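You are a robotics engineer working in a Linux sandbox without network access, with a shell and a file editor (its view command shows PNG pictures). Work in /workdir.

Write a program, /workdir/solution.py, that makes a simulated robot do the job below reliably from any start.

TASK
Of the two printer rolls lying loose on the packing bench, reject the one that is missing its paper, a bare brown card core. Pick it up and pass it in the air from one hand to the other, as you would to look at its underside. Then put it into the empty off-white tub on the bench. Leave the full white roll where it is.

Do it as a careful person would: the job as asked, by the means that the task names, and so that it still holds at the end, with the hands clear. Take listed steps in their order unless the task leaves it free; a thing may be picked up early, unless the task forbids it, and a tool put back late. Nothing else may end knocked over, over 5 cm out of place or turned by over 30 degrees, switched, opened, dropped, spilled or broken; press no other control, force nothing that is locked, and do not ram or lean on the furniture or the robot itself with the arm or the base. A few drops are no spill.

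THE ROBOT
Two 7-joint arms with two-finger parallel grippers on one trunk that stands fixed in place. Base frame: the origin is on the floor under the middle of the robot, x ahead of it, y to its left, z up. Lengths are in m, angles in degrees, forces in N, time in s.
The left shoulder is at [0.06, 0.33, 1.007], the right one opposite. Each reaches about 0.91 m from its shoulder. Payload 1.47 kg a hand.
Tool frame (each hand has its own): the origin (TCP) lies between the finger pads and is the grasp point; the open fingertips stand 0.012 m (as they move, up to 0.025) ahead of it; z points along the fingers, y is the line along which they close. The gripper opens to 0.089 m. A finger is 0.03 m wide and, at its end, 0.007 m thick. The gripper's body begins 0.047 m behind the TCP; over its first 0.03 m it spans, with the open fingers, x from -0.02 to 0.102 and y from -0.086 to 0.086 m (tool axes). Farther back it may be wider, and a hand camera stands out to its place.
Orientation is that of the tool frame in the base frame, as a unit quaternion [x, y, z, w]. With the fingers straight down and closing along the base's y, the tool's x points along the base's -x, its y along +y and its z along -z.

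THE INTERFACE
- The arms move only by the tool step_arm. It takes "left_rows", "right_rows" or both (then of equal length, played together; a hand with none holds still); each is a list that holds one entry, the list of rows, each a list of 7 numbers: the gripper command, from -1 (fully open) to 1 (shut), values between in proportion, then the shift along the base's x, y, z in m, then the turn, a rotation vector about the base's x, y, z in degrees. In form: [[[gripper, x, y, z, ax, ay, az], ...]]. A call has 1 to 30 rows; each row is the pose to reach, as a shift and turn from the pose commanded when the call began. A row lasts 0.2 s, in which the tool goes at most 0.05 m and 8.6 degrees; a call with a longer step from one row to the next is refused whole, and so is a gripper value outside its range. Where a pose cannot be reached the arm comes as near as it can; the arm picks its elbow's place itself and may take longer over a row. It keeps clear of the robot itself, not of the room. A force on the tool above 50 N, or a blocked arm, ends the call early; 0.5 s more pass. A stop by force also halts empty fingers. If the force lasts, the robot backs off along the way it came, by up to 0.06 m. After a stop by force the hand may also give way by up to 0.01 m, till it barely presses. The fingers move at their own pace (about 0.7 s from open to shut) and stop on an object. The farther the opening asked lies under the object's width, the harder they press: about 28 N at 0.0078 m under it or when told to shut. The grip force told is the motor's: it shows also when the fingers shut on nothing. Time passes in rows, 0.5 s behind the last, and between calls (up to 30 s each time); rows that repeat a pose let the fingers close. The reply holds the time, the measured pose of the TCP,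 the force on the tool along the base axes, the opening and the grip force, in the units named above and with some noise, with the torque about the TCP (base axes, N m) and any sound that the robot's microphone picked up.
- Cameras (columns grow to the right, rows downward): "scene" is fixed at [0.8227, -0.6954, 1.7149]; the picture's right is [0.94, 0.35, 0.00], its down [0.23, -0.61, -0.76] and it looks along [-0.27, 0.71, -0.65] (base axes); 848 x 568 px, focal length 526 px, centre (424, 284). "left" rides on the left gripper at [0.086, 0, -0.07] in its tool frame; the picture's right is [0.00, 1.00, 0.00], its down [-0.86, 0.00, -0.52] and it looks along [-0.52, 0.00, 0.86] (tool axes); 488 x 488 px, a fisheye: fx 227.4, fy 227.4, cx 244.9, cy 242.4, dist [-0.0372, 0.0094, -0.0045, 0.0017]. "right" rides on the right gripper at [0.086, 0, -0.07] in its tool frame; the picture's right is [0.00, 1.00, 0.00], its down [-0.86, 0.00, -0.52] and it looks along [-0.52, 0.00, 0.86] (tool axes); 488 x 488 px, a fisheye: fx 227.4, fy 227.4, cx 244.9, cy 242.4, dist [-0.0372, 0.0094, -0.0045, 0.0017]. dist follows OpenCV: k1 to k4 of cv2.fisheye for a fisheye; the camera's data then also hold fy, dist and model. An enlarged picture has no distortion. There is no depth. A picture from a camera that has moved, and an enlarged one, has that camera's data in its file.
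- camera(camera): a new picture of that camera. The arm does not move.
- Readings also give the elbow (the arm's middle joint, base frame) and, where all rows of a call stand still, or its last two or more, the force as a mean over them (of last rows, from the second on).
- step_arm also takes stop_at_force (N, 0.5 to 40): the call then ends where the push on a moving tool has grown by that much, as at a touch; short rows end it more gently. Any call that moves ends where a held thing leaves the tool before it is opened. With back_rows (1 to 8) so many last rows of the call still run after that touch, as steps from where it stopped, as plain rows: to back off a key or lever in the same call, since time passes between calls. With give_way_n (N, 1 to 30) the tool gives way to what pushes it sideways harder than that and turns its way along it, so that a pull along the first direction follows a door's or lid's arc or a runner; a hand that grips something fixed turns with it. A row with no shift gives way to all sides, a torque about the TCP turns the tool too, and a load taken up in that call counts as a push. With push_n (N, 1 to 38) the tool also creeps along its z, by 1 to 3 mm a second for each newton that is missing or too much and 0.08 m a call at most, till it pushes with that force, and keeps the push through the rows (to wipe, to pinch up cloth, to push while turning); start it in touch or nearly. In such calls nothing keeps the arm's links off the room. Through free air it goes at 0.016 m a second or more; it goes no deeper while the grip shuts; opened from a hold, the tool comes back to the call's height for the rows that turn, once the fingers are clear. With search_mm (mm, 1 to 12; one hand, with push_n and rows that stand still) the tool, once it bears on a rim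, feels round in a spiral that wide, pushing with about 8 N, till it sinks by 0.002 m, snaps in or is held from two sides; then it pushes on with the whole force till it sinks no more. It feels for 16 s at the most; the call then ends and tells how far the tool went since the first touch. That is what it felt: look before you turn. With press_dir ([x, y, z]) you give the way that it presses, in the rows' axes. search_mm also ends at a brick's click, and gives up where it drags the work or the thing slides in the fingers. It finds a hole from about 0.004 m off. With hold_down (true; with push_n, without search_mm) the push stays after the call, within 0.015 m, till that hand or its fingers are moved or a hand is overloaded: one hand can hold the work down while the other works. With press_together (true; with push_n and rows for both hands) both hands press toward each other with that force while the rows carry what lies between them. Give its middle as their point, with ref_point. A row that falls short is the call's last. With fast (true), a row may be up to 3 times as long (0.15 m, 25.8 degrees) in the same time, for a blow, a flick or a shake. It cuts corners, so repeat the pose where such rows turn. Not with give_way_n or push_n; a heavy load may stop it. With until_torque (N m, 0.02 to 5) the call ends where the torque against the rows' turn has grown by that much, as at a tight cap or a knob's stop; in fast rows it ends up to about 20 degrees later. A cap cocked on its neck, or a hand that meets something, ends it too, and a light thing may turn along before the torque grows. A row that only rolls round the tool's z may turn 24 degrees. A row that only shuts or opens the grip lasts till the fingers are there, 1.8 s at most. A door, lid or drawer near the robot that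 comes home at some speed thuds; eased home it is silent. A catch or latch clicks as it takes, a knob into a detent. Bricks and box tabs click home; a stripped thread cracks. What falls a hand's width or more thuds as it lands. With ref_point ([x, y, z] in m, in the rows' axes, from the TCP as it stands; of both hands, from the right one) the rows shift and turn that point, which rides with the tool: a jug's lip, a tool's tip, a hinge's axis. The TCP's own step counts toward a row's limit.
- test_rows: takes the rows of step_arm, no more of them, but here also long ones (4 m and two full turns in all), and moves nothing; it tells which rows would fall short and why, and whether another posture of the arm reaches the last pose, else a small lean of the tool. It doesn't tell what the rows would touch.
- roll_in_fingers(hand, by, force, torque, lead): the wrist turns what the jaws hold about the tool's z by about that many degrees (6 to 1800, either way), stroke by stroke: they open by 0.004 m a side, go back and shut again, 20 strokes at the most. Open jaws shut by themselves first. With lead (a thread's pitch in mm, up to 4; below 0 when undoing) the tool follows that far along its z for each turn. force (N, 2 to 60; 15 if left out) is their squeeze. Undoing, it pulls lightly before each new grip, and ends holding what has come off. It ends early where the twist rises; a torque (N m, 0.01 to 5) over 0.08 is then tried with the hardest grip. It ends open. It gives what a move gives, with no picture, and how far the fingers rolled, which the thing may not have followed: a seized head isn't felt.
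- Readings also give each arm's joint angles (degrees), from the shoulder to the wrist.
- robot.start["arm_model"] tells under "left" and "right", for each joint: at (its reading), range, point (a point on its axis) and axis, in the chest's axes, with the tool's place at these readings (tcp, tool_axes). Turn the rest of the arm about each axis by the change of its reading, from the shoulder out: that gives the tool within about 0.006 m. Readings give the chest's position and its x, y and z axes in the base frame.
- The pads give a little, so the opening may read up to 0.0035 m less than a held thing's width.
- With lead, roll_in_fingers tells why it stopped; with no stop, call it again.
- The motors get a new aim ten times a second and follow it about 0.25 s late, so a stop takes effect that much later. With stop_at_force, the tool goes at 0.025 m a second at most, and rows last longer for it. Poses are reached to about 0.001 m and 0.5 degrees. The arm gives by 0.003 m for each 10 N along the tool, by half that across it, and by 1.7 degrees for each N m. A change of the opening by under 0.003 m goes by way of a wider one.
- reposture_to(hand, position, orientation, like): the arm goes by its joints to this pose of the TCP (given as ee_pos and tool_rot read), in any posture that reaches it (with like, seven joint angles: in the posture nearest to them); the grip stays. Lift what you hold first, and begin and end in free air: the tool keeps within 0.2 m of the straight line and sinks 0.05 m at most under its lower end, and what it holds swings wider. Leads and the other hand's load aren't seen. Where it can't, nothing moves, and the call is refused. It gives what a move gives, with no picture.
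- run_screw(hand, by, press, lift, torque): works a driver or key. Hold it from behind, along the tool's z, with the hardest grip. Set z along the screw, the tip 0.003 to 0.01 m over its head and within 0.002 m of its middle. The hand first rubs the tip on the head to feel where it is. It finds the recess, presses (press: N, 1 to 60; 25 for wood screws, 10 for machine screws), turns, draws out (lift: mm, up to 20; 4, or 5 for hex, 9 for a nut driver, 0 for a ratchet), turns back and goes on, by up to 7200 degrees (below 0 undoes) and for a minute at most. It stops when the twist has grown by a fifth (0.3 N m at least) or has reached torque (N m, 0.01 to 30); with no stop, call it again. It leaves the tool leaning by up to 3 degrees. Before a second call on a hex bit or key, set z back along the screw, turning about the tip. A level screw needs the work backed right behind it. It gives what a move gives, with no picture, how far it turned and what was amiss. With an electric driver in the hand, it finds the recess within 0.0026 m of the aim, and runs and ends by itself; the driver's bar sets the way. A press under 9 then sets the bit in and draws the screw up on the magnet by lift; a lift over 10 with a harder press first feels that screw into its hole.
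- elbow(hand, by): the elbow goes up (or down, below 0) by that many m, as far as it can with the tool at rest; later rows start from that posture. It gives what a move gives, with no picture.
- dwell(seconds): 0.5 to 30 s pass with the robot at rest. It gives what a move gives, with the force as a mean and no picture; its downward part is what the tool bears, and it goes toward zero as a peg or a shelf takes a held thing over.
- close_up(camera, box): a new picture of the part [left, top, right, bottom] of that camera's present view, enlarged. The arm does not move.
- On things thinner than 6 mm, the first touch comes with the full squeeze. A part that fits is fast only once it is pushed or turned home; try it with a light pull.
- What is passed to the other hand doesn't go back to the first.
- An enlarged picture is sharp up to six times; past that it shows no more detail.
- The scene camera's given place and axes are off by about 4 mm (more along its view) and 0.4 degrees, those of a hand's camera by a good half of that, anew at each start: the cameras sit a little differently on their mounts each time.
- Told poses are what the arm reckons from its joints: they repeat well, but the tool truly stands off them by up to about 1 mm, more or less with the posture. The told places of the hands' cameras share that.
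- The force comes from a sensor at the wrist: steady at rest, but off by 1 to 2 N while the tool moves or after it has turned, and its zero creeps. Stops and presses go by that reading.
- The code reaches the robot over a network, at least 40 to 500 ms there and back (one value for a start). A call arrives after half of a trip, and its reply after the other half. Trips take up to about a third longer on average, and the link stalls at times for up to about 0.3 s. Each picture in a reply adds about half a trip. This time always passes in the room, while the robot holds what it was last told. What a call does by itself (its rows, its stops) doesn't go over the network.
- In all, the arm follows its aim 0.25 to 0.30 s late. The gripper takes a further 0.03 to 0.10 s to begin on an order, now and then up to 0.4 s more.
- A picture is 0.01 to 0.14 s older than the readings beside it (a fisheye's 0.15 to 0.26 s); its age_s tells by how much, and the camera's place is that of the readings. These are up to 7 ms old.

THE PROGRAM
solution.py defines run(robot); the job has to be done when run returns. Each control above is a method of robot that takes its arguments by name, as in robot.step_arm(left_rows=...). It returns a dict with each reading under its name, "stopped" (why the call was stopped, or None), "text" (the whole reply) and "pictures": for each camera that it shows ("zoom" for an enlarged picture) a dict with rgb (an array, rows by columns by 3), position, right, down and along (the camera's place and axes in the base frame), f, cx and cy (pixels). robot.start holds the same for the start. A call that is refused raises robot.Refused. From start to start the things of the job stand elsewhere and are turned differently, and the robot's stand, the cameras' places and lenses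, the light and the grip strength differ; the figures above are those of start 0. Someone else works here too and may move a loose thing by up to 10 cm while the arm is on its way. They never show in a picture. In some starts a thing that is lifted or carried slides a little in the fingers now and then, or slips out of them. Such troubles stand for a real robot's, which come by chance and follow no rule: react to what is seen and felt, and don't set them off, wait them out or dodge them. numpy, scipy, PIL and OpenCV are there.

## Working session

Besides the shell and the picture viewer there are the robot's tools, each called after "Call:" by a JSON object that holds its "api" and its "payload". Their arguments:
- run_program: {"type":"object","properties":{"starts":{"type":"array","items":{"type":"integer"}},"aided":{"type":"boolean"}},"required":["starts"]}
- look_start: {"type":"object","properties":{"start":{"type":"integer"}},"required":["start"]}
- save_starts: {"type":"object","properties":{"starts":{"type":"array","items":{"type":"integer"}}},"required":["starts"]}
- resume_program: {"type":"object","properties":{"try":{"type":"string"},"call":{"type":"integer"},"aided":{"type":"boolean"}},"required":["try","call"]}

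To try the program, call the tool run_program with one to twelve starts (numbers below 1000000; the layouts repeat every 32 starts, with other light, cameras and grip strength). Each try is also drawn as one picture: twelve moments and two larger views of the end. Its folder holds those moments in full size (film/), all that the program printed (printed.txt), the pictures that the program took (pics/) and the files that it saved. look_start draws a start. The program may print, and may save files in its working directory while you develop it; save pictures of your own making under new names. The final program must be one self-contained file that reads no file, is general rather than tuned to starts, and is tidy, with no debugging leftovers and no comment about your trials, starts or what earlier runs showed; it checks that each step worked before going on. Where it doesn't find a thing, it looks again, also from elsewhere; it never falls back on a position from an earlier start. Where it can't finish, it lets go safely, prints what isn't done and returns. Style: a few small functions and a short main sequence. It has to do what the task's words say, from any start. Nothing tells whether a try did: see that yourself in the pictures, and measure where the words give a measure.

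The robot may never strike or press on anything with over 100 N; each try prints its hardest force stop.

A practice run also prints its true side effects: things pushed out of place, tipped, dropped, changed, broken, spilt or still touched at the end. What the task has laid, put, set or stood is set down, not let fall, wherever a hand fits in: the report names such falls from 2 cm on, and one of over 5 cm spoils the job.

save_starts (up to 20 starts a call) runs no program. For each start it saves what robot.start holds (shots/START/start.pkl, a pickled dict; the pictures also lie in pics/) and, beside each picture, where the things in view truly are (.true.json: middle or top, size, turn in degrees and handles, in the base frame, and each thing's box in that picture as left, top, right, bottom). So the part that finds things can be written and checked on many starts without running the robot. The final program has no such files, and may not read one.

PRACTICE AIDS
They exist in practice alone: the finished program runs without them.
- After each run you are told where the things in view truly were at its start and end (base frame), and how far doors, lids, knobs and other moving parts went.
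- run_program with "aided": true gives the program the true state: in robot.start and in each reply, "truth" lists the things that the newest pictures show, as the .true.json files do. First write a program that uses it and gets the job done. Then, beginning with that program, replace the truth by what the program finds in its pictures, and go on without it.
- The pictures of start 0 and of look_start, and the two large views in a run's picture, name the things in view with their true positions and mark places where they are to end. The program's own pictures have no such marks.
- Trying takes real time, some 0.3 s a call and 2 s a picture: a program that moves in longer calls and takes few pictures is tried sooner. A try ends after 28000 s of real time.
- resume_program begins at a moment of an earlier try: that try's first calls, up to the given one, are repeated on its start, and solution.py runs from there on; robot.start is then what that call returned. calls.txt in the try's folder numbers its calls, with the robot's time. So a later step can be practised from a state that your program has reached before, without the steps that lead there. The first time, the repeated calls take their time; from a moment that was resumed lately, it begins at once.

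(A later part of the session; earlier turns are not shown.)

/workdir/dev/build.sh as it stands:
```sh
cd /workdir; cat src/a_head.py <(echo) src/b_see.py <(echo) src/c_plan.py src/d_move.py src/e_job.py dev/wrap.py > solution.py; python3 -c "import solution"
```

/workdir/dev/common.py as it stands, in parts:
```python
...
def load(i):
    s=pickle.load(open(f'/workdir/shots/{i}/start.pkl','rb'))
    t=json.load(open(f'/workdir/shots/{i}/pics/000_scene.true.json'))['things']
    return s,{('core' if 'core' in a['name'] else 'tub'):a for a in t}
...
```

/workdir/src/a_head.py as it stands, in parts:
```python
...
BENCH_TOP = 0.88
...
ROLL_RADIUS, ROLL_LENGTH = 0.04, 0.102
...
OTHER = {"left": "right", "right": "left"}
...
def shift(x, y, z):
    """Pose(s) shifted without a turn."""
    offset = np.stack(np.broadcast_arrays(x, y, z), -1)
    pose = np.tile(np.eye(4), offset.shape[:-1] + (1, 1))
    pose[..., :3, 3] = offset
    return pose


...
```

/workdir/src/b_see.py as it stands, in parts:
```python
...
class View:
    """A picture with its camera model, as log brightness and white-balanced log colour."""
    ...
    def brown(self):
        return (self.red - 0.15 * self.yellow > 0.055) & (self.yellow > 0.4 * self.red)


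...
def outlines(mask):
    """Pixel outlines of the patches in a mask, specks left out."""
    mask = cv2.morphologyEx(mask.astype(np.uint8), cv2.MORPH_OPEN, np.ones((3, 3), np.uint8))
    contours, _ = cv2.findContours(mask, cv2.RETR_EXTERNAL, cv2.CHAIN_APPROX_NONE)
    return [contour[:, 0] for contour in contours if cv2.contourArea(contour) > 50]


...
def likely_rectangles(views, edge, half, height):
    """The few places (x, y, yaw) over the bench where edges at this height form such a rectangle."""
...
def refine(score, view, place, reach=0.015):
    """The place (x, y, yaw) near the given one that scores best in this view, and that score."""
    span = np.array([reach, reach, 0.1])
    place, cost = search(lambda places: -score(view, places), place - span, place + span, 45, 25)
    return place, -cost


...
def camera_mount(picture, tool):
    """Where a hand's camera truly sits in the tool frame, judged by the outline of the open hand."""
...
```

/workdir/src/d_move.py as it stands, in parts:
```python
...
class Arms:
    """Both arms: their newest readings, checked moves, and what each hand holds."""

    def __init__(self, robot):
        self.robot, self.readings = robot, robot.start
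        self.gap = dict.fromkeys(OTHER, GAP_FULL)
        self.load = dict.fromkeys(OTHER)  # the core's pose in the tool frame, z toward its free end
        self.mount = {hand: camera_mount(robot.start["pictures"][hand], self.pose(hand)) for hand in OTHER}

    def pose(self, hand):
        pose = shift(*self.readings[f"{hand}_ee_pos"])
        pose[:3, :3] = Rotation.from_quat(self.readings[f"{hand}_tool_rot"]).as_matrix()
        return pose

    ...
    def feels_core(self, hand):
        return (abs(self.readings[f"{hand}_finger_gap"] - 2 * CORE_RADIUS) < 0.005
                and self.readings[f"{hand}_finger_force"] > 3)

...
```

Call:
{"api": "run_program", "payload": {"starts": [1,2,4,5,6,7,8,9,10,11,12,13], "aided": true}}

```text
start 1: the program ran to its end; ended at 118 s after 53 calls; force stops 0; side effects: none; picture: runs/010_start1/film.png
truly, at the start (base frame, m): spent card core middle [0.681, 0.368, 0.895], turned -4.0 degrees; white tub middle [0.707, -0.176, 0.98], turned 163.0 degrees
truly, at the end (base frame, m): spent card core middle [0.73, -0.161, 0.936], turned -79.0 degrees; white tub middle [0.707, -0.176, 0.98], turned 163.0 degrees; paper roll middle [0.58, 0.45, 0.92], turned -90.0 degrees
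truly, parts that move: print button slides from 0 (shut) to 5 (open) mm: -0 at the start, -0 to -0 on the way, -0 at the end; printer lid turns from 0 (shut) to 100 (open) degrees: -0 at the start, -0 to -0 on the way, -0 at the end; kitchen scale tare button slides from 0 (shut) to 2 (open) mm: -0 at the start, -0 to -0 on the way, -0 at the end; start button slides from 0 (shut) to 5 (open) mm: -0 at the start, -0 to -0 on the way, -0 at the end; stop button slides from 0 (shut) to 5 (open) mm: -0 at the start, -0 to -0 on the way, -0 at the end; main switch turns from 0 (shut) to 90 (open) degrees: 90 at the start, 90 to 90 on the way, 90 at the end; emergency stop button slides from 0 (shut) to 13 (open) mm: 0 at the start, 0 to 0 on the way, 0 at the end; reset button slides from 0 (shut) to 5 (open) mm: -0 at the start, -0 to -0 on the way, -0 at the end
Done: the core was passed from hand to hand and is in the tub.
t 118 cpu 18

start 2: the program ran to its end; ended at 140 s after 80 calls; force stops 0; side effects: none; picture: runs/010_start2/film.png
truly, at the start (base frame, m): spent card core middle [0.655, 0.206, 0.895], turned 63.0 degrees; white tub middle [0.832, -0.048, 0.98], turned 45.0 degrees
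truly, at the end (base frame, m): spent card core middle [0.655, 0.206, 0.895], turned 63.0 degrees; white tub middle [0.832, -0.048, 0.98], turned 45.0 degrees; paper roll middle [0.72, 0.358, 0.92], turned -90.0 degrees; print button middle [1.034, 0.15, 0.96], slid to -0.0 (shut 0.0, open 0.005)
truly, parts that move: print button slides from 0 (shut) to 5 (open) mm: -0 at the start, -0 to -0 on the way, -0 at the end
Setback: the core is not between the fingers.
Setback: the core is not between the fingers.
Setback: the core is not between the fingers.
Setback: the core is not between the fingers.
Setback: the core is not between the fingers.
Setback: the core is not between the fingers.
Not done.
t 140 cpu 17

start 4: the program ran to its end; ended at 166 s after 80 calls; force stops 0; side effects: none; picture: runs/010_start4/film.png
truly, at the start (base frame, m): spent card core middle [0.732, 0.232, 0.895], turned 0.0 degrees; white tub middle [0.74, -0.183, 0.98], turned -84.0 degrees
truly, at the end (base frame, m): spent card core middle [0.732, 0.232, 0.895], turned 0.0 degrees; white tub middle [0.74, -0.183, 0.98], turned -84.0 degrees; paper roll middle [0.622, 0.4, 0.92], turned -90.0 degrees; print button middle [0.984, 0.25, 0.96], slid to -0.0 (shut 0.0, open 0.005); printer lid middle [1.12, 0.3, 1.013], turned to -0.0 degrees (shut 0.0, open 100.0); kitchen scale middle [0.95, 0.62, 0.889], turned -90.0 degrees
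truly, parts that move: print button slides from 0 (shut) to 5 (open) mm: -0 at the start, -0 to -0 on the way, -0 at the end; printer lid turns from 0 (shut) to 100 (open) degrees: -0 at the start, -0 to -0 on the way, -0 at the end
Setback: the core is not between the fingers.
Setback: the core is not between the fingers.
Setback: the core is not between the fingers.
Setback: the core is not between the fingers.
Setback: the core is not between the fingers.
Setback: the core is not between the fingers.
Not done.
t 166 cpu 17

start 5: the program ran to its end; ended at 171 s after 80 calls; force stops 0; side effects: none; picture: runs/010_start5/film.png
truly, at the start (base frame, m): spent card core middle [0.834, 0.248, 0.895], turned 151.0 degrees; white tub middle [0.814, -0.004, 0.98], turned -104.0 degrees
truly, at the end (base frame, m): spent card core middle [0.834, 0.248, 0.895], turned 151.0 degrees; white tub middle [0.814, -0.004, 0.98], turned -104.0 degrees; paper roll middle [0.82, 0.384, 0.92], turned -90.0 degrees; print button middle [1.134, 0.2, 0.96], slid to -0.0 (shut 0.0, open 0.005); kitchen scale middle [1.1, 0.57, 0.889], turned -90.0 degrees; printer lid middle [1.27, 0.25, 1.013], turned to -0.0 degrees (shut 0.0, open 100.0)
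truly, parts that move: print button slides from 0 (shut) to 5 (open) mm: -0 at the start, -0 to -0 on the way, -0 at the end; printer lid turns from 0 (shut) to 100 (open) degrees: -0 at the start, -0 to -0 on the way, -0 at the end; kitchen scale tare button slides from 0 (shut) to 2 (open) mm: -0 at the start, -0 to -0 on the way, -0 at the end
Setback: the core is not between the fingers.
Setback: the core is not between the fingers.
Setback: the core is not between the fingers.
Setback: the core is not between the fingers.
Setback: the core is not between the fingers.
Setback: the core is not between the fingers.
Not done.
t 171 cpu 16

start 6: the program ran to its end; ended at 159 s after 80 calls; force stops 0; side effects: none; picture: runs/010_start6/film.png
truly, at the start (base frame, m): spent card core middle [0.714, 0.194, 0.895], turned -16.0 degrees; white tub middle [0.683, -0.334, 0.98], turned -165.0 degrees
truly, at the end (base frame, m): spent card core middle [0.714, 0.194, 0.895], turned -16.0 degrees; white tub middle [0.683, -0.334, 0.98], turned -165.0 degrees; paper roll middle [0.689, 0.3, 0.92], turned -90.0 degrees; print button middle [1.034, 0.15, 0.96], slid to -0.0 (shut 0.0, open 0.005); kitchen scale tare button middle [0.901, 0.449, 0.899], slid to -0.0 (shut 0.0, open 0.002); printer lid middle [1.17, 0.2, 1.013], turned to -0.0 degrees (shut 0.0, open 100.0); kitchen scale middle [1.0, 0.52, 0.889], turned -90.0 degrees
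truly, parts that move: print button slides from 0 (shut) to 5 (open) mm: -0 at the start, -0 to -0 on the way, -0 at the end; kitchen scale tare button slides from 0 (shut) to 2 (open) mm: -0 at the start, -0 to -0 on the way, -0 at the end; printer lid turns from 0 (shut) to 100 (open) degrees: -0 at the start, -0 to -0 on the way, -0 at the end
Setback: the core is not between the fingers.
Setback: the core is not between the fingers.
Setback: the core is not between the fingers.
Setback: the core is not between the fingers.
Setback: the core is not between the fingers.
Setback: the core is not between the fingers.
Not done.
t 159 cpu 16

start 7: the program ran to its end; ended at 226 s after 136 calls; force stops 0; side effects: none; picture: runs/010_start7/film.png
truly, at the start (base frame, m): spent card core middle [0.675, 0.347, 0.895], turned -152.0 degrees; white tub middle [0.808, 0.006, 0.98], turned -150.0 degrees
truly, at the end (base frame, m): spent card core middle [0.675, 0.347, 0.895], turned -152.0 degrees; white tub middle [0.808, 0.006, 0.98], turned -150.0 degrees; paper roll middle [0.72, 0.496, 0.92], turned -90.0 degrees; print button middle [1.034, 0.3, 0.96], slid to -0.0 (shut 0.0, open 0.005); kitchen scale middle [1.0, 0.67, 0.889], turned -90.0 degrees
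truly, parts that move: kitchen scale tare button slides from 0 (shut) to 2 (open) mm: -0 at the start, -0 to -0 on the way, -0 at the end; print button slides from 0 (shut) to 5 (open) mm: -0 at the start, -0 to -0 on the way, -0 at the end
Setback: the core is not between the fingers.
Setback: the core is not between the fingers.
Setback: the core is not between the fingers.
Setback: the core is not between the fingers.
Setback: the core is not between the fingers.
Setback: the core is not between the fingers.
Not done.
t 226 cpu 33

start 8: the program ran to its end; ended at 101 s after 44 calls; force stops 0; side effects: none; picture: runs/010_start8/film.png
truly, at the start (base frame, m): spent card core middle [0.625, 0.185, 0.895], turned 34.0 degrees; white tub middle [0.667, -0.081, 0.98], turned 118.0 degrees
truly, at the end (base frame, m): spent card core middle [0.703, -0.115, 0.936], turned -102.0 degrees; white tub middle [0.667, -0.081, 0.98], turned 118.0 degrees; paper roll middle [0.64, 0.35, 0.92], turned -90.0 degrees
truly, parts that move: print button slides from 0 (shut) to 5 (open) mm: -0 at the start, -0 to -0 on the way, -0 at the end; printer lid turns from 0 (shut) to 100 (open) degrees: -0 at the start, -0 to -0 on the way, -0 at the end; kitchen scale tare button slides from 0 (shut) to 2 (open) mm: -0 at the start, -0 to -0 on the way, -0 at the end; start button slides from 0 (shut) to 5 (open) mm: -0 at the start, -0 to -0 on the way, -0 at the end; main switch turns from 0 (shut) to 90 (open) degrees: 90 at the start, 90 to 90 on the way, 90 at the end
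Done: the core was passed from hand to hand and is in the tub.
t 101 cpu 12

start 9: the program ran to its end; ended at 101 s after 41 calls; force stops 0; side effects: none; picture: runs/010_start9/film.png
truly, at the start (base frame, m): spent card core middle [0.665, 0.16, 0.895], turned 138.0 degrees; white tub middle [0.79, -0.217, 0.98], turned -102.0 degrees
truly, at the end (base frame, m): spent card core middle [0.83, -0.187, 0.936], turned -72.0 degrees; white tub middle [0.79, -0.217, 0.98], turned -102.0 degrees; paper roll middle [0.773, 0.3, 0.92], turned -90.0 degrees
truly, parts that move: print button slides from 0 (shut) to 5 (open) mm: -0 at the start, -0 to -0 on the way, -0 at the end; kitchen scale tare button slides from 0 (shut) to 2 (open) mm: -0 at the start, -0 to -0 on the way, -0 at the end; printer lid turns from 0 (shut) to 100 (open) degrees: -0 at the start, -0 to -0 on the way, -0 at the end; start button slides from 0 (shut) to 5 (open) mm: -0 at the start, -0 to -0 on the way, -0 at the end; stop button slides from 0 (shut) to 5 (open) mm: -0 at the start, -0 to -0 on the way, -0 at the end; main switch turns from 0 (shut) to 90 (open) degrees: 90 at the start, 90 to 90 on the way, 90 at the end
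Done: the core was passed from hand to hand and is in the tub.
t 101 cpu 11

start 10: the program ran to its end; ended at 150 s after 80 calls; force stops 0; side effects: none; picture: runs/010_start10/film.png
truly, at the start (base frame, m): spent card core middle [0.765, 0.198, 0.895], turned -14.0 degrees; white tub middle [0.824, -0.336, 0.98], turned -26.0 degrees
truly, at the end (base frame, m): spent card core middle [0.765, 0.198, 0.895], turned -14.0 degrees; white tub middle [0.824, -0.336, 0.98], turned -26.0 degrees; paper roll middle [0.826, 0.3, 0.92], turned -90.0 degrees; kitchen scale tare button middle [0.951, 0.449, 0.899], slid to -0.0 (shut 0.0, open 0.002); print button middle [1.084, 0.15, 0.96], slid to -0.0 (shut 0.0, open 0.005); kitchen scale middle [1.05, 0.52, 0.889], turned -90.0 degrees
truly, parts that move: kitchen scale tare button slides from 0 (shut) to 2 (open) mm: -0 at the start, -0 to -0 on the way, -0 at the end; print button slides from 0 (shut) to 5 (open) mm: -0 at the start, -0 to -0 on the way, -0 at the end
Setback: the core is not between the fingers.
Setback: the core is not between the fingers.
Setback: the core is not between the fingers.
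Setback: the core is not between the fingers.
Setback: the core is not between the fingers.
Setback: the core is not between the fingers.
Not done.
t 150 cpu 17

start 11: the program ran to its end; ended at 265 s after 150 calls; force stops 0; side effects: none; picture: runs/010_start11/film.png
truly, at the start (base frame, m): spent card core middle [0.609, 0.32, 0.895], turned 104.0 degrees; white tub middle [0.685, 0.028, 0.98], turned 99.0 degrees
truly, at the end (base frame, m): spent card core middle [0.609, 0.32, 0.895], turned 104.0 degrees; white tub middle [0.685, 0.028, 0.98], turned 99.0 degrees; paper roll middle [0.729, 0.45, 0.92], turned -90.0 degrees; print button middle [0.984, 0.3, 0.96], slid to -0.0 (shut 0.0, open 0.005)
truly, parts that move: print button slides from 0 (shut) to 5 (open) mm: -0 at the start, -0 to -0 on the way, -0 at the end; kitchen scale tare button slides from 0 (shut) to 2 (open) mm: -0 at the start, -0 to -0 on the way, -0 at the end
Setback: the core is not between the fingers.
Setback: the core is not between the fingers.
Setback: the core is not between the fingers.
Setback: the core is not between the fingers.
Setback: the core is not between the fingers.
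Setback: the core is not between the fingers.
Not done.
t 265 cpu 42

start 12: the program ran to its end; ended at 132 s after 73 calls; force stops 0; side effects: spent core broken; picture: runs/010_start12/film.png
truly, at the start (base frame, m): spent card core middle [0.808, 0.151, 0.895], turned 168.0 degrees; white tub middle [0.811, -0.121, 0.98], turned 79.0 degrees
truly, at the end (base frame, m): spent card core middle [0.79, -0.114, 0.936], turned 173.0 degrees; white tub middle [0.811, -0.121, 0.98], turned 79.0 degrees; paper roll middle [0.77, 0.418, 0.92], turned -90.0 degrees
truly, parts that move: print button slides from 0 (shut) to 5 (open) mm: -0 at the start, -0 to -0 on the way, -0 at the end; printer lid turns from 0 (shut) to 100 (open) degrees: -0 at the start, -0 to -0 on the way, -0 at the end; kitchen scale tare button slides from 0 (shut) to 2 (open) mm: -0 at the start, -0 to -0 on the way, -0 at the end; start button slides from 0 (shut) to 5 (open) mm: -0 at the start, -0 to -0 on the way, -0 at the end; main switch turns from 0 (shut) to 90 (open) degrees: 90 at the start, 90 to 90 on the way, 90 at the end
Setback: the right hand touched something on its way to the core.
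Setback: the right hand touched something on its way to the core.
89.3 right None ['heard: crack']
Done: the core was passed from hand to hand and is in the tub.
t 132 cpu 19

start 13: the program ran to its end; ended at 173 s after 80 calls; force stops 0; side effects: none; picture: runs/010_start13/film.png
truly, at the start (base frame, m): spent card core middle [0.795, 0.142, 0.895], turned -26.0 degrees; white tub middle [0.735, -0.203, 0.98], turned -57.0 degrees
truly, at the end (base frame, m): spent card core middle [0.795, 0.142, 0.895], turned -26.0 degrees; white tub middle [0.735, -0.203, 0.98], turned -57.0 degrees; paper roll middle [0.808, 0.3, 0.92], turned -90.0 degrees; print button middle [1.084, 0.15, 0.96], slid to -0.0 (shut 0.0, open 0.005); printer lid middle [1.22, 0.2, 1.013], turned to -0.0 degrees (shut 0.0, open 100.0)
truly, parts that move: print button slides from 0 (shut) to 5 (open) mm: -0 at the start, -0 to -0 on the way, -0 at the end; printer lid turns from 0 (shut) to 100 (open) degrees: -0 at the start, -0 to -0 on the way, -0 at the end; kitchen scale tare button slides from 0 (shut) to 2 (open) mm: -0 at the start, -0 to -0 on the way, -0 at the end
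Setback: the core is not between the fingers.
Setback: the core is not between the fingers.
Setback: the core is not between the fingers.
Setback: the core is not between the fingers.
Setback: the core is not between the fingers.
Setback: the core is not between the fingers.
Not done.
t 173 cpu 17
```

```bash
cd /workdir && cat > dev/rec.py <<'E'
import pickle,glob,sys,os
sys.path.insert(0,'/workdir/dev')
DBG={}
exec(''.join(open('/workdir/src/'+f).read() for f in ('a_head.py','b_see.py','c_plan.py','d_move.py','e_job.py')))
np.set_printoptions(precision=2,suppress=True,linewidth=250)
def tool_of(r,h):
    p=shift(*r[h+'_ee_pos']); p[:3,:3]=Rotation.from_quat(r[h+'_tool_rot']).as_matrix(); return p
def load_run(d):
    R=pickle.load(open(d+'/rec.pkl','rb')); s=R['start']
    mount={h:camera_mount(s['pictures'][h],tool_of(s,h)) for h in OTHER}
    for r in R['rec']:
        r['picture']['rgb']=cv2.imdecode(r['picture']['rgb'],1); c=r['camera']
        r['T']={t['name']:t for t in r['truth'] or []}
        if c in OTHER:
            r['tool']=tool_of(r['readings'],c); r['mount']=mount[c]; r['gap']=r['readings'][c+'_finger_gap']; r['holds']=r['readings'][c+'_finger_force']>3
    return R['rec']
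def view_of(r): return View(r['picture'],r.get('tool'),r.get('mount'))
def sheet(ims,cols,out):
    h=max(i.shape[0] for i in ims); w=max(i.shape[1] for i in ims); rows=-(-len(ims)//cols)
    S=np.zeros((rows*h,cols*w,3),np.uint8)
    for k,i in enumerate(ims): S[k//cols*h:k//cols*h+i.shape[0],k%cols*w:k%cols*w+i.shape[1]]=i
    cv2.imwrite(out,S[...,::-1])
def marked(r,text=''):
    im=r['picture']['rgb'].copy(); v=view_of(r)
    cv2.polylines(im,outlines(v.brown()),True,(0,255,0),1); cv2.putText(im,text,(100,100),0,0.6,(255,255,0),1); return im
E
cat > dev/t9.py <<'E'
exec(open('/workdir/dev/rec.py').read())
ims=[]
for d in sys.argv[1:]:
    R=load_run(d)
    for r in [r for r in R if r['camera']=='right' and r['holds']][-1:]+R[-1:]: ims.append(marked(r,d[-7:])[70:420,70:420])
sheet(ims,4,'dev/a.png')
E
OMP_NUM_THREADS=1 python3 dev/t9.py runs/009_start17 runs/009_start0 runs/009_start3 runs/010_start1 runs/010_start2 runs/010_start4
```

```text
(no output)
```

View /workdir/dev/a.png

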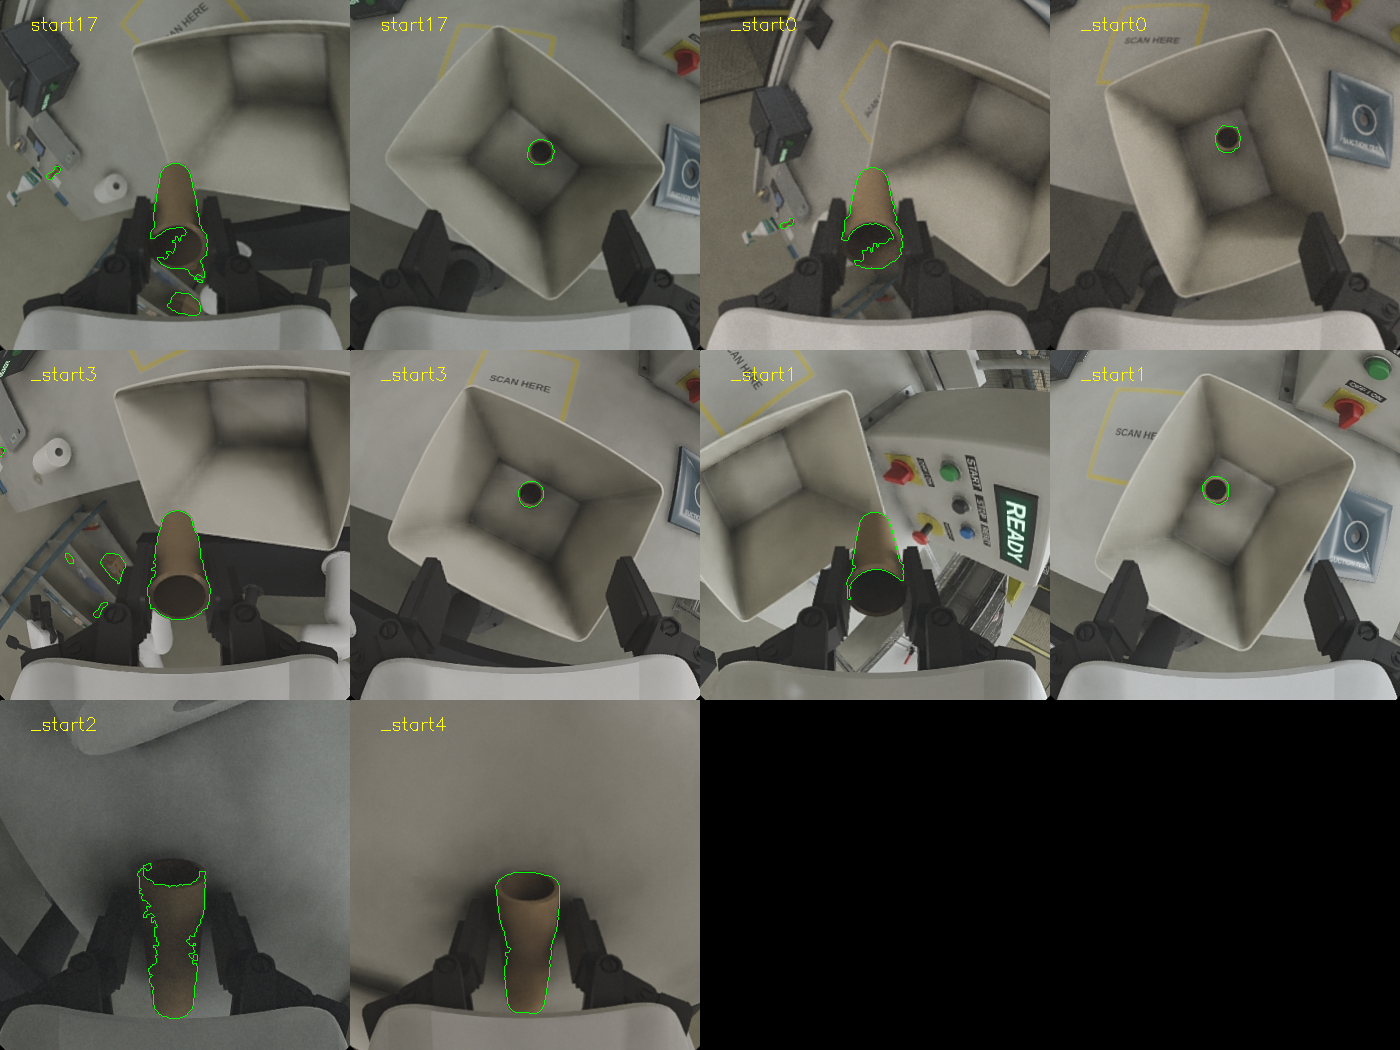

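```bash
cd /workdir/runs; cat 010_start12/log.txt; cut -c1-170 010_start12/moves.txt | sed -n 7,40p; for d in 009_* 010_start{1,8,9,12}; do echo $d $(awk '{for(i=1;i<=NF;i++) if($i=="gaps"){ if($(i+2)>l)l=$(i+2); if($(i+4)>r) r=$(i+4)}} END{print l,r}' $d/moves.txt); done; head -8 010_start7/log.txt
```

```text
 22.5 survey: tub err[-4, -1, 0][0.44 0.66] roll err[0, -5, 2] core err[2, 0, 0, 0]
 31.2 standoff: core err[1, 1, 0, 0]
 34.9 at grip: core err[1, 0, 0, 1]
 38.8 tub: tub err[-4, -1, 0][0.44 0.66]
 38.8 held left: core err[0, 1, -10, 0] misfit 0.8
 53.5 held left: core err[0, 1, 0, 1] misfit 2.2
 55.2 held left: core err[0, 0, 0, -3] misfit 2.2
 60.2 tub: tub err[0, 0, 1][0.37 0.66]
 60.2 held left: core err[0, -10, 0, 14] misfit 1.0
 67.2 held left: core err[0, 0, 0, 1] misfit 2.6
 68.8 held left: core err[0, 0, 0, -3] misfit 2.1
 74.0 tub: tub err[-1, 3, 0][0.41 0.66]
 74.0 held left: core err[1, -7, -1, 12] misfit 0.4
 81.5 held left: core err[1, 0, -1, 1] misfit 2.1
 83.3 held left: core err[1, -1, -1, -1] misfit 2.1
104.3 tub: tub err[-1, 0, 0][0.37 0.61]
104.3 held right: core err[1, 2, -17, -1] misfit 1.7
111.5 tub: tub err[0, 1, 0][0.35 0.6 ]
111.5 held right: core err[1, 1, -17, -1] misfit 1.5
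121.0 release: core err[-8, 3, -16, -33] gap=0.029
128.4 peek: areas=[2.01]
 26.0 left n3 [0.5476, 0.3001, 1.2201] [  0 -27   3 122   3  39  -2] f[0.7, 0.2, 0.6] gaps 0.046 0.0 0.0889 0.1 None [] [([0.808, 0.151, 0.895], 168.0, 17), ([0.811, -0.1
 31.2 left n18 [0.798, 0.1536, 0.9737] [ 9 44  7 59 -6 53  4] f[0.9, 0.5, 0.4] gaps 0.046 0.2 0.0889 0.0 None [] [([0.808, 0.151, 0.895], 168.0, 17), ([0.811, -0.121, 0.9
 34.9 left n2 [0.8225, 0.1487, 0.9095] [10 54  6 52 -7 50  4] f[-0.3, -0.2, -0.5] gaps 0.046 0.0 0.0889 0.1 None [] [([0.808, 0.151, 0.895], 168.0, 17), ([0.811, -0.121, 
 37.4 left n3 [0.8225, 0.1487, 0.9095] [10 54  6 53 -7 50  4] f[-0.1, 0.0, -0.6] gaps 0.0293 26.4 0.0889 0.0 None [] [([0.808, 0.151, 0.895], 168.0, 16), ([0.811, -0.121,
 38.8 left n4 [0.796, 0.1546, 0.9748] [ 9 44  7 59 -6 54  4] f[-0.3, 0.1, -0.6] gaps 0.0293 27.2 0.0889 0.1 None [] [([0.782, 0.157, 0.96], 167.0, 17), ([0.811, -0.121, 0
 47.9 left n24 [0.7942, 0.1369, 1.0014] [-12  56  25  52  46  65  56] f[-0.5, 0.0, -0.8] gaps 0.0293 27.1 0.0889 0.1 None [] [([0.788, 0.12, 1.014], -170.0, 79), ([0.811,
 49.6 right n3 [0.547, -0.2005, 1.2195] [ 30 -25 -12 120 -11  39   7] f[-0.9, -0.6, 0.2] gaps 0.0293 26.8 0.0456 0.0 None [] [([0.788, 0.12, 1.014], -170.0, 79), ([0.811,
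 53.5 right n16 [0.7264, 0.0712, 1.1066] [ 35  33  -7  67   9  36 -17] f[-1.1, -0.6, 0.3] gaps 0.0293 26.3 0.0456 0.1 None [] [([0.788, 0.12, 1.014], -169.0, 79), ([0.811
 55.2 right n2 [0.7243, 0.0993, 1.1107] [ 41  41 -12  51   1  49  -8] f[-1.0, -0.8, 0.2] gaps 0.0293 27.0 0.0456 0.0 None [] [([0.788, 0.12, 1.014], -169.0, 79), ([0.811,
 58.9 right n2 [0.7608, 0.1134, 1.0626] [ 36  62 -13  21   4  57  -8] f[-0.2, 0.1, 0.2] gaps 0.0293 26.8 0.0456 0.1 None [] [([0.788, 0.12, 1.014], -169.0, 79), ([0.811, 
 60.2 right n2 [0.7241, 0.0989, 1.1119] [ 41  42 -14  49   1  50  -8] f[0.0, 0.2, 0.6] gaps 0.0293 26.7 0.0456 0.0 None [] [([0.788, 0.12, 1.014], -170.0, 79), ([0.811, -
 64.4 left n2 [0.7927, 0.1496, 1.0035] [-11  50  23  58  45  62  60] f[-0.1, 0.1, -1.0] gaps 0.0293 26.9 0.0456 0.1 None [] [([0.788, 0.131, 1.014], -154.0, 74), ([0.811,
 65.7 right n3 [0.7242, 0.0993, 1.1107] [ 42  42 -14  49   1  50  -8] f[0.1, 0.1, 0.0] gaps 0.0293 27.2 0.0456 0.0 None [] [([0.788, 0.131, 1.014], -154.0, 74), ([0.811, 
 67.2 right n4 [0.7295, 0.0766, 1.1049] [36 34 -8 67 13 35 -4] f[0.1, 0.0, -0.2] gaps 0.0293 27.1 0.0456 0.1 None [] [([0.788, 0.131, 1.014], -154.0, 74), ([0.811, -0.121
 68.8 right n2 [0.7259, 0.0991, 1.1109] [ 41  39 -13  56   6  44   2] f[0.1, -0.1, -0.2] gaps 0.0293 26.8 0.0456 0.1 None [] [([0.788, 0.131, 1.014], -154.0, 74), ([0.811
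 72.8 right n4 [0.7634, 0.119, 1.0603] [ 36  63 -11  20   5  56   5] f[0.1, 0.0, 0.0] gaps 0.0293 27.0 0.0456 0.1 None [] [([0.788, 0.131, 1.014], -154.0, 74), ([0.811, -
 74.0 right n2 [0.7257, 0.1031, 1.1067] [ 40  41 -10  52   1  47   6] f[0.2, -0.1, -1.9] gaps 0.0293 26.7 0.0456 0.0 None [] [([0.788, 0.131, 1.014], -154.0, 74), ([0.811
 79.0 left n2 [0.7941, 0.14, 1.0015] [-13  56  26  53  47  65  54] f[-0.1, 0.1, -1.2] gaps 0.0293 26.7 0.0456 0.1 None [] [([0.787, 0.123, 1.014], -173.0, 79), ([0.811, -
 80.3 right n3 [0.7259, 0.1031, 1.1113] [ 39  41 -10  51   1  47   6] f[0.2, -0.1, 0.3] gaps 0.0293 26.6 0.0456 0.1 None [] [([0.787, 0.124, 1.014], -173.0, 79), ([0.811,
 81.5 right n2 [0.7211, 0.0838, 1.1069] [ 36  33  -6  67   0  36 -10] f[0.0, 0.0, 0.1] gaps 0.0293 27.2 0.0456 0.0 None [] [([0.787, 0.123, 1.014], -173.0, 79), ([0.811, 
 83.3 right n2 [0.7217, 0.1033, 1.1101] [ 40  40 -10  53  -4  46  -4] f[0.0, 0.2, 0.2] gaps 0.0293 26.7 0.0456 0.1 None [] [([0.787, 0.124, 1.014], -173.0, 79), ([0.811, 
 87.2 right n4 [0.7633, 0.1191, 1.0555] [37 59 -9 28 -2 52 -6] f[0.0, -0.1, 0.2] gaps 0.0293 26.5 0.0456 0.0 None [] [([0.787, 0.124, 1.014], -173.0, 79), ([0.811, -0.121
 89.3 right n3 [0.762, 0.1205, 1.0555] [37 61 -9 25 -2 54 -6] f[-2.8, 0.8, -0.1] gaps 0.027 16.4 0.027 17.3 None ['heard: crack'] [([0.788, 0.122, 1.014], -175.0, 80), ([
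 91.0 left n3 [0.7935, 0.1401, 1.0015] [-13  55  26  54  47  65  53] f[-0.2, 0.2, -1.0] gaps 0.046 0.1 0.027 17.3 None [] [([0.789, 0.121, 1.014], -175.0, 80), ([0.811, -
 92.7 left n4 [0.7812, 0.2027, 1.0293] [-19  52  26  55  47  71  53] f[-0.1, -0.2, -1.1] gaps 0.046 0.1 0.027 17.5 None [] [([0.789, 0.122, 1.014], -175.0, 80), ([0.811, 
 98.4 left n25 [0.5476, 0.2995, 1.2206] [-27 -30  23 121  23  42 -16] f[-0.5, 0.1, -0.7] gaps 0.046 0.1 0.027 17.5 None [] [([0.789, 0.121, 1.014], -175.0, 80), ([0.811, 
102.7 right n10 [0.7621, 0.0111, 1.2284] [32 30 -8 59  1 36  0] f[-0.2, -0.2, 0.0] gaps 0.046 0.0 0.027 18.0 None [] [([0.794, 0.021, 1.193], -160.0, 60), ([0.811, -0.121
104.3 right n5 [0.8137, -0.0755, 1.1924] [ 25  37 -11  52   5  41   8] f[-0.1, -0.2, -0.1] gaps 0.046 0.1 0.027 17.4 None [] [([0.844, -0.069, 1.155], -163.0, 59), ([0.81
109.6 right n6 [0.7929, -0.0726, 1.3171] [ 25  33 -10  45   5  40   9] f[-0.4, -0.5, -0.1] gaps 0.046 0.0 0.027 17.4 None [] [([0.829, -0.063, 1.286], -161.0, 49), ([0.81
111.5 right n6 [0.808, -0.0786, 1.2044] [ 25  35 -10  52   3  42   7] f[-0.6, 0.2, 0.1] gaps 0.046 0.1 0.027 17.2 None [] [([0.838, -0.073, 1.167], -165.0, 60), ([0.811, 
121.0 right n9 [0.7806, -0.1264, 1.0303] [19 48 -9 42  9 70 21] f[-0.1, 0.2, -0.1] gaps 0.046 0.0 0.027 16.6 None [] [([0.787, -0.122, 0.983], -106.0, 84), ([0.811, -0.12
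122.4 right n3 [0.7806, -0.1263, 1.03] [19 48 -9 42  9 70 21] f[0.0, 0.2, -0.2] gaps 0.046 0.1 0.038 0.0 None [] [([0.79, -0.116, 0.936], -96.0, 89), ([0.811, -0.121, 0.9
124.9 right n9 [0.8087, -0.0791, 1.2042] [ 26  36 -12  51   4  43   6] f[0.1, -0.1, 0.0] gaps 0.046 0.0 0.038 0.0 None [] [([0.79, -0.114, 0.936], 173.0, 90), ([0.811, -0
126.7 right n4 [0.7752, -0.1295, 1.1446] [20 34 -9 52  7 60 -2] f[-0.1, 0.2, 0.1] gaps 0.046 0.0 0.038 0.1 None [] [([0.79, -0.114, 0.936], 173.0, 90), ([0.811, -0.121, 0
009_start0 22.1 21.7
009_start17 21.5 24.4
009_start3 18.0 14.2
010_start1 13.0 13.0
010_start8 21.9 21.8
010_start9 23.2 23.1
010_start12 27.2 18.0
 20.7 survey: tub err[0, -3, 0][0.38 0.74] roll=None core err[3, -2, 0, -1]
 29.9 survey: tub err[2, -6, -1][0.31 0.74] roll err[2, -24, 4] core err[3, -2, 0, 0]
 38.8 standoff: core err[0, -1, 0, 0]
 42.5 at grip: core=None
 52.2 survey: tub err[0, -3, 0][0.38 0.74] roll=None core err[3, -2, 0, -1]
 61.4 survey: tub err[1, -6, 0][0.31 0.74] roll err[-112, -128, -46] core err[1, -3, 0, -1]
 70.2 standoff: core err[0, 0, 0, 0]
 73.8 at grip: core=None
```

View /workdir/runs/010_start12/film.png

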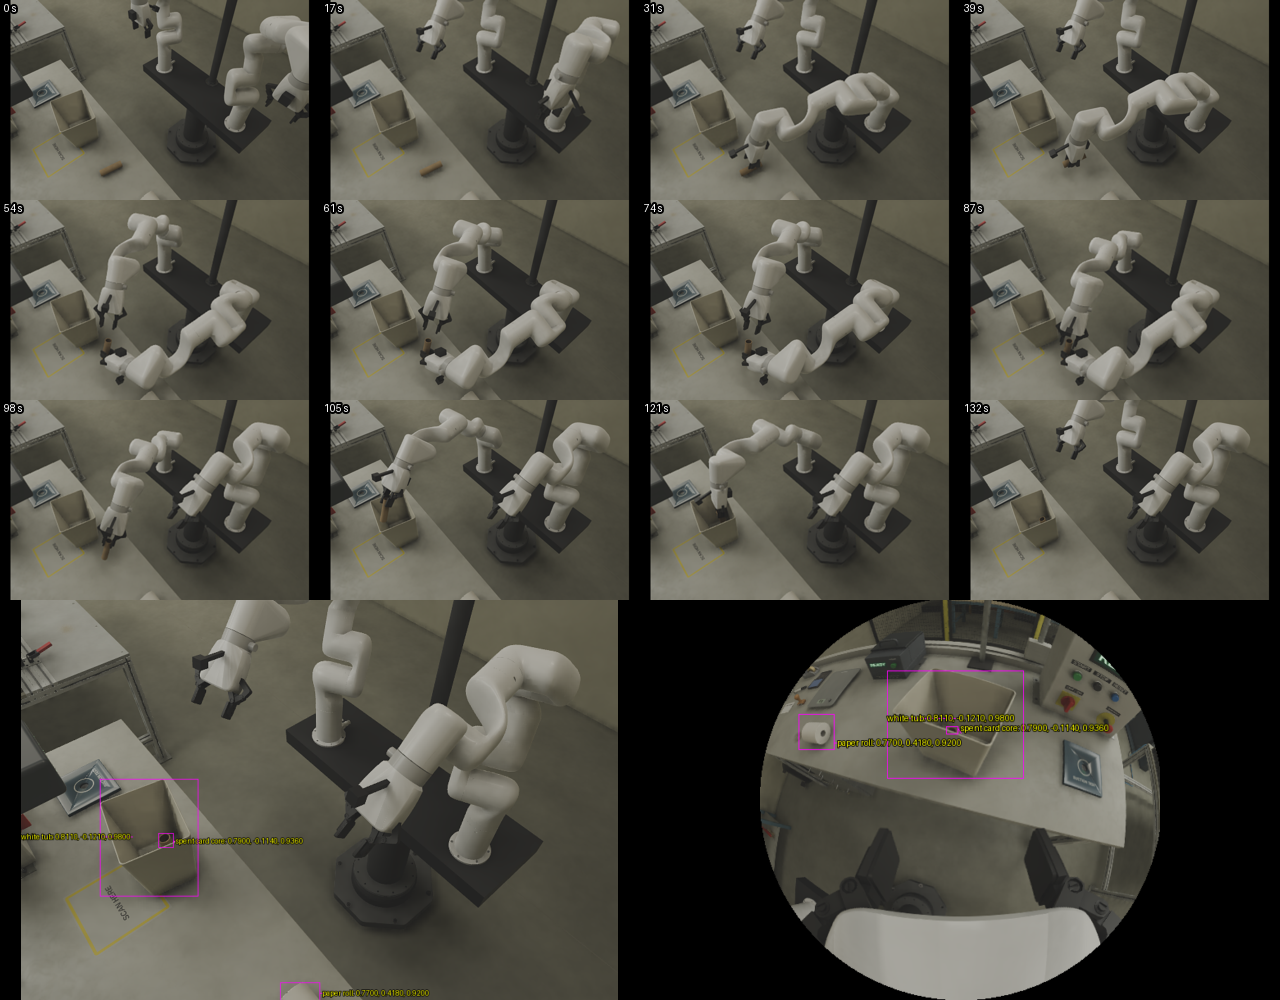

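```bash
cd /workdir && grep -h -m1 survey runs/010_*/log.txt; cat > dev/t9.py <<'E'
exec(open('/workdir/dev/rec.py').read())
ims=[]
def warm(r):
    rgb=cv2.GaussianBlur(r['picture']['rgb'].astype(np.float32),(0,0),0.8); l=rgb.mean(2); w=np.median(rgb[l>=np.percentile(l,70)],0); n=rgb/w
    c=n[...,0]-0.5*n[...,1]-0.5*n[...,2]
    return np.dstack([np.clip(60+c*900,0,255).astype(np.uint8)]*3)
for d in ('010_start7','010_start11'):
    R=load_run('runs/'+d)
    for r in [r for r in R if r['camera']=='left'][:2]: ims.append(r['picture']['rgb'][30:380,70:420])
R=load_run('runs/010_start12'); S=[r for r in R if r['camera']!='scene' and 38<r['t']<56 or 104<r['t']<105 and r['camera']=='right']
S=[S[1],S[4],S[5],S[6]]
ims+=[r['picture']['rgb'][70:420,70:420] for r in S]+[warm(r)[70:420,70:420] for r in S]
sheet(ims,4,'dev/a.png')
E
OMP_NUM_THREADS=1 python3 dev/t9.py
```

```text
 21.8 survey: tub err[-3, -1, 1][0.46 0.51] roll err[-1, -1, 4] core err[-1, 3, 0, 1]
 22.4 survey: tub err[-1, -1, 0][0.63 0.54] roll err[1, -1, 1] core err[2, 0, 0, 0]
 20.3 survey: tub err[-3, -3, 0][0.4  0.65] roll=None core err[0, 0, 0, 0]
 22.5 survey: tub err[-4, -1, 0][0.44 0.66] roll err[0, -5, 2] core err[2, 0, 0, 0]
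 24.2 survey: tub err[1, -1, 0][0.6  0.55] roll err[1, -2, 2] core err[2, -2, 0, -1]
 20.4 survey: tub err[1, -3, 0][0.46 0.64] roll err[2, -1, 1] core err[2, -1, 0, -1]
 23.1 survey: tub err[-2, 0, 0][0.37 0.61] roll err[0, -3, 3] core err[2, 0, 0, -1]
 22.3 survey: tub err[-2, -2, 0][0.46 0.71] roll err[-3, -3, 2] core err[-3, 0, 0, 0]
 21.5 survey: tub err[-1, -1, 0][0.52 0.64] roll err[0, -2, 0] core err[1, -1, 0, 0]
 20.7 survey: tub err[0, -3, 0][0.38 0.74] roll=None core err[3, -2, 0, -1]
 20.8 survey: tub err[-1, -1, 0][0.45 0.66] roll err[1, 1, 2] core err[1, 3, 0, -1]
 20.7 survey: tub err[2, -1, 0][0.48 0.71] roll err[0, -3, 1] core err[-1, -2, 0, 0]
```

View /workdir/dev/a.png

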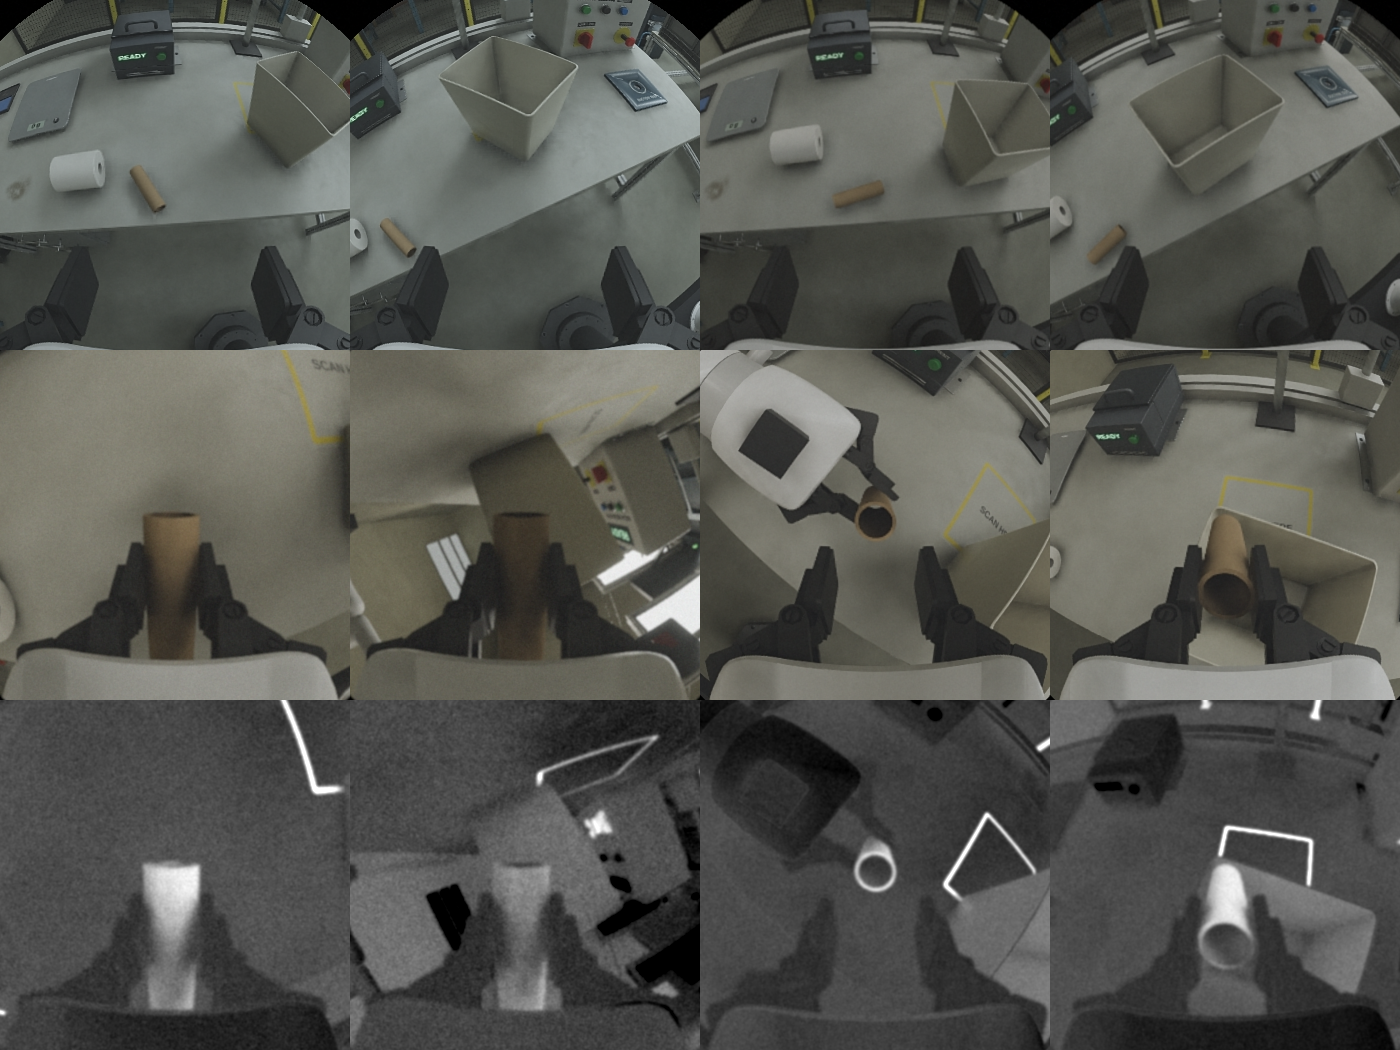

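```bash
cd /workdir && cat > dev/t10.py <<'E'
exec(open('/workdir/dev/rec.py').read())
W=pickle.load(open('dev/worlds.pkl','rb'))
for d in ('010_start7','010_start11','010_start4'):
    R=load_run('runs/'+d); e,c,u,rl=W[int(d.split('start')[1])%32]; t=np.r_[rl['centre'][:2],np.pi/2]
    for r in [r for r in R if r['camera']!='right'][:4]:
        v=view_of(r); g=likely_rectangles([v], e, (ROLL_LENGTH / 2, ROLL_RADIUS), BENCH_TOP + 0.05)
        p,s=refine(roll_score,v,t,0.01)
        print(d,r['camera'],np.int32(1000*np.hypot(*(g-t)[:,:2].T)),np.int32(np.degrees(g[:,2])),np.round(1000*(p-t)),round(s,2))
E
OMP_NUM_THREADS=1 python3 dev/t10.py
```

```text
010_start7 left [ 848  893 1106  813  815] [177   0  96   0 177] [ 2. -5. 83.] 0.68
010_start7 scene [872 888 867 453 490] [  3   0 105  29  93] [  2.  -9. 100.] 0.01
010_start7 left [ 890  859  842   25 1126] [ 3 84 93 93 93] [ 1. -8. 74.] 0.54
010_start7 scene [872 888 865 450 458] [  3   0 102  29  27] [  3. -10.  53.] 0.01
010_start11 left [ 815  815  835  835 1055] [ 87  93 177   3  87] [ 1. -2. 82.] 0.68
010_start11 scene [ 757  811  781 1055  825] [177   3  84   3  93] [-5. -2. 63.] 0.05
010_start11 left [ 830  830  795  403 1066] [96 93  3 99  0] [  3.  -7. 100.] 0.53
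010_start11 scene [ 757 1053  811  781 1063] [177   0 177  84  90] [ -5.  -1. 100.] 0.05
010_start4 left [  5 837 786 823 249] [ 93 177   3  99  87] [ 1. -3. 44.] 0.76
010_start4 scene [669 686 470 795 832] [9 9 0 0 6] [ 8. -6. 35.] 0.07
010_start4 left [168 170  46 139 175] [ 0  9  6 99 87] [ -6.   0. -98.] 0.36
010_start4 left [370  52  35 240  52] [ 21 150 153  14 150] [  4.  10. 100.] 0.31
```

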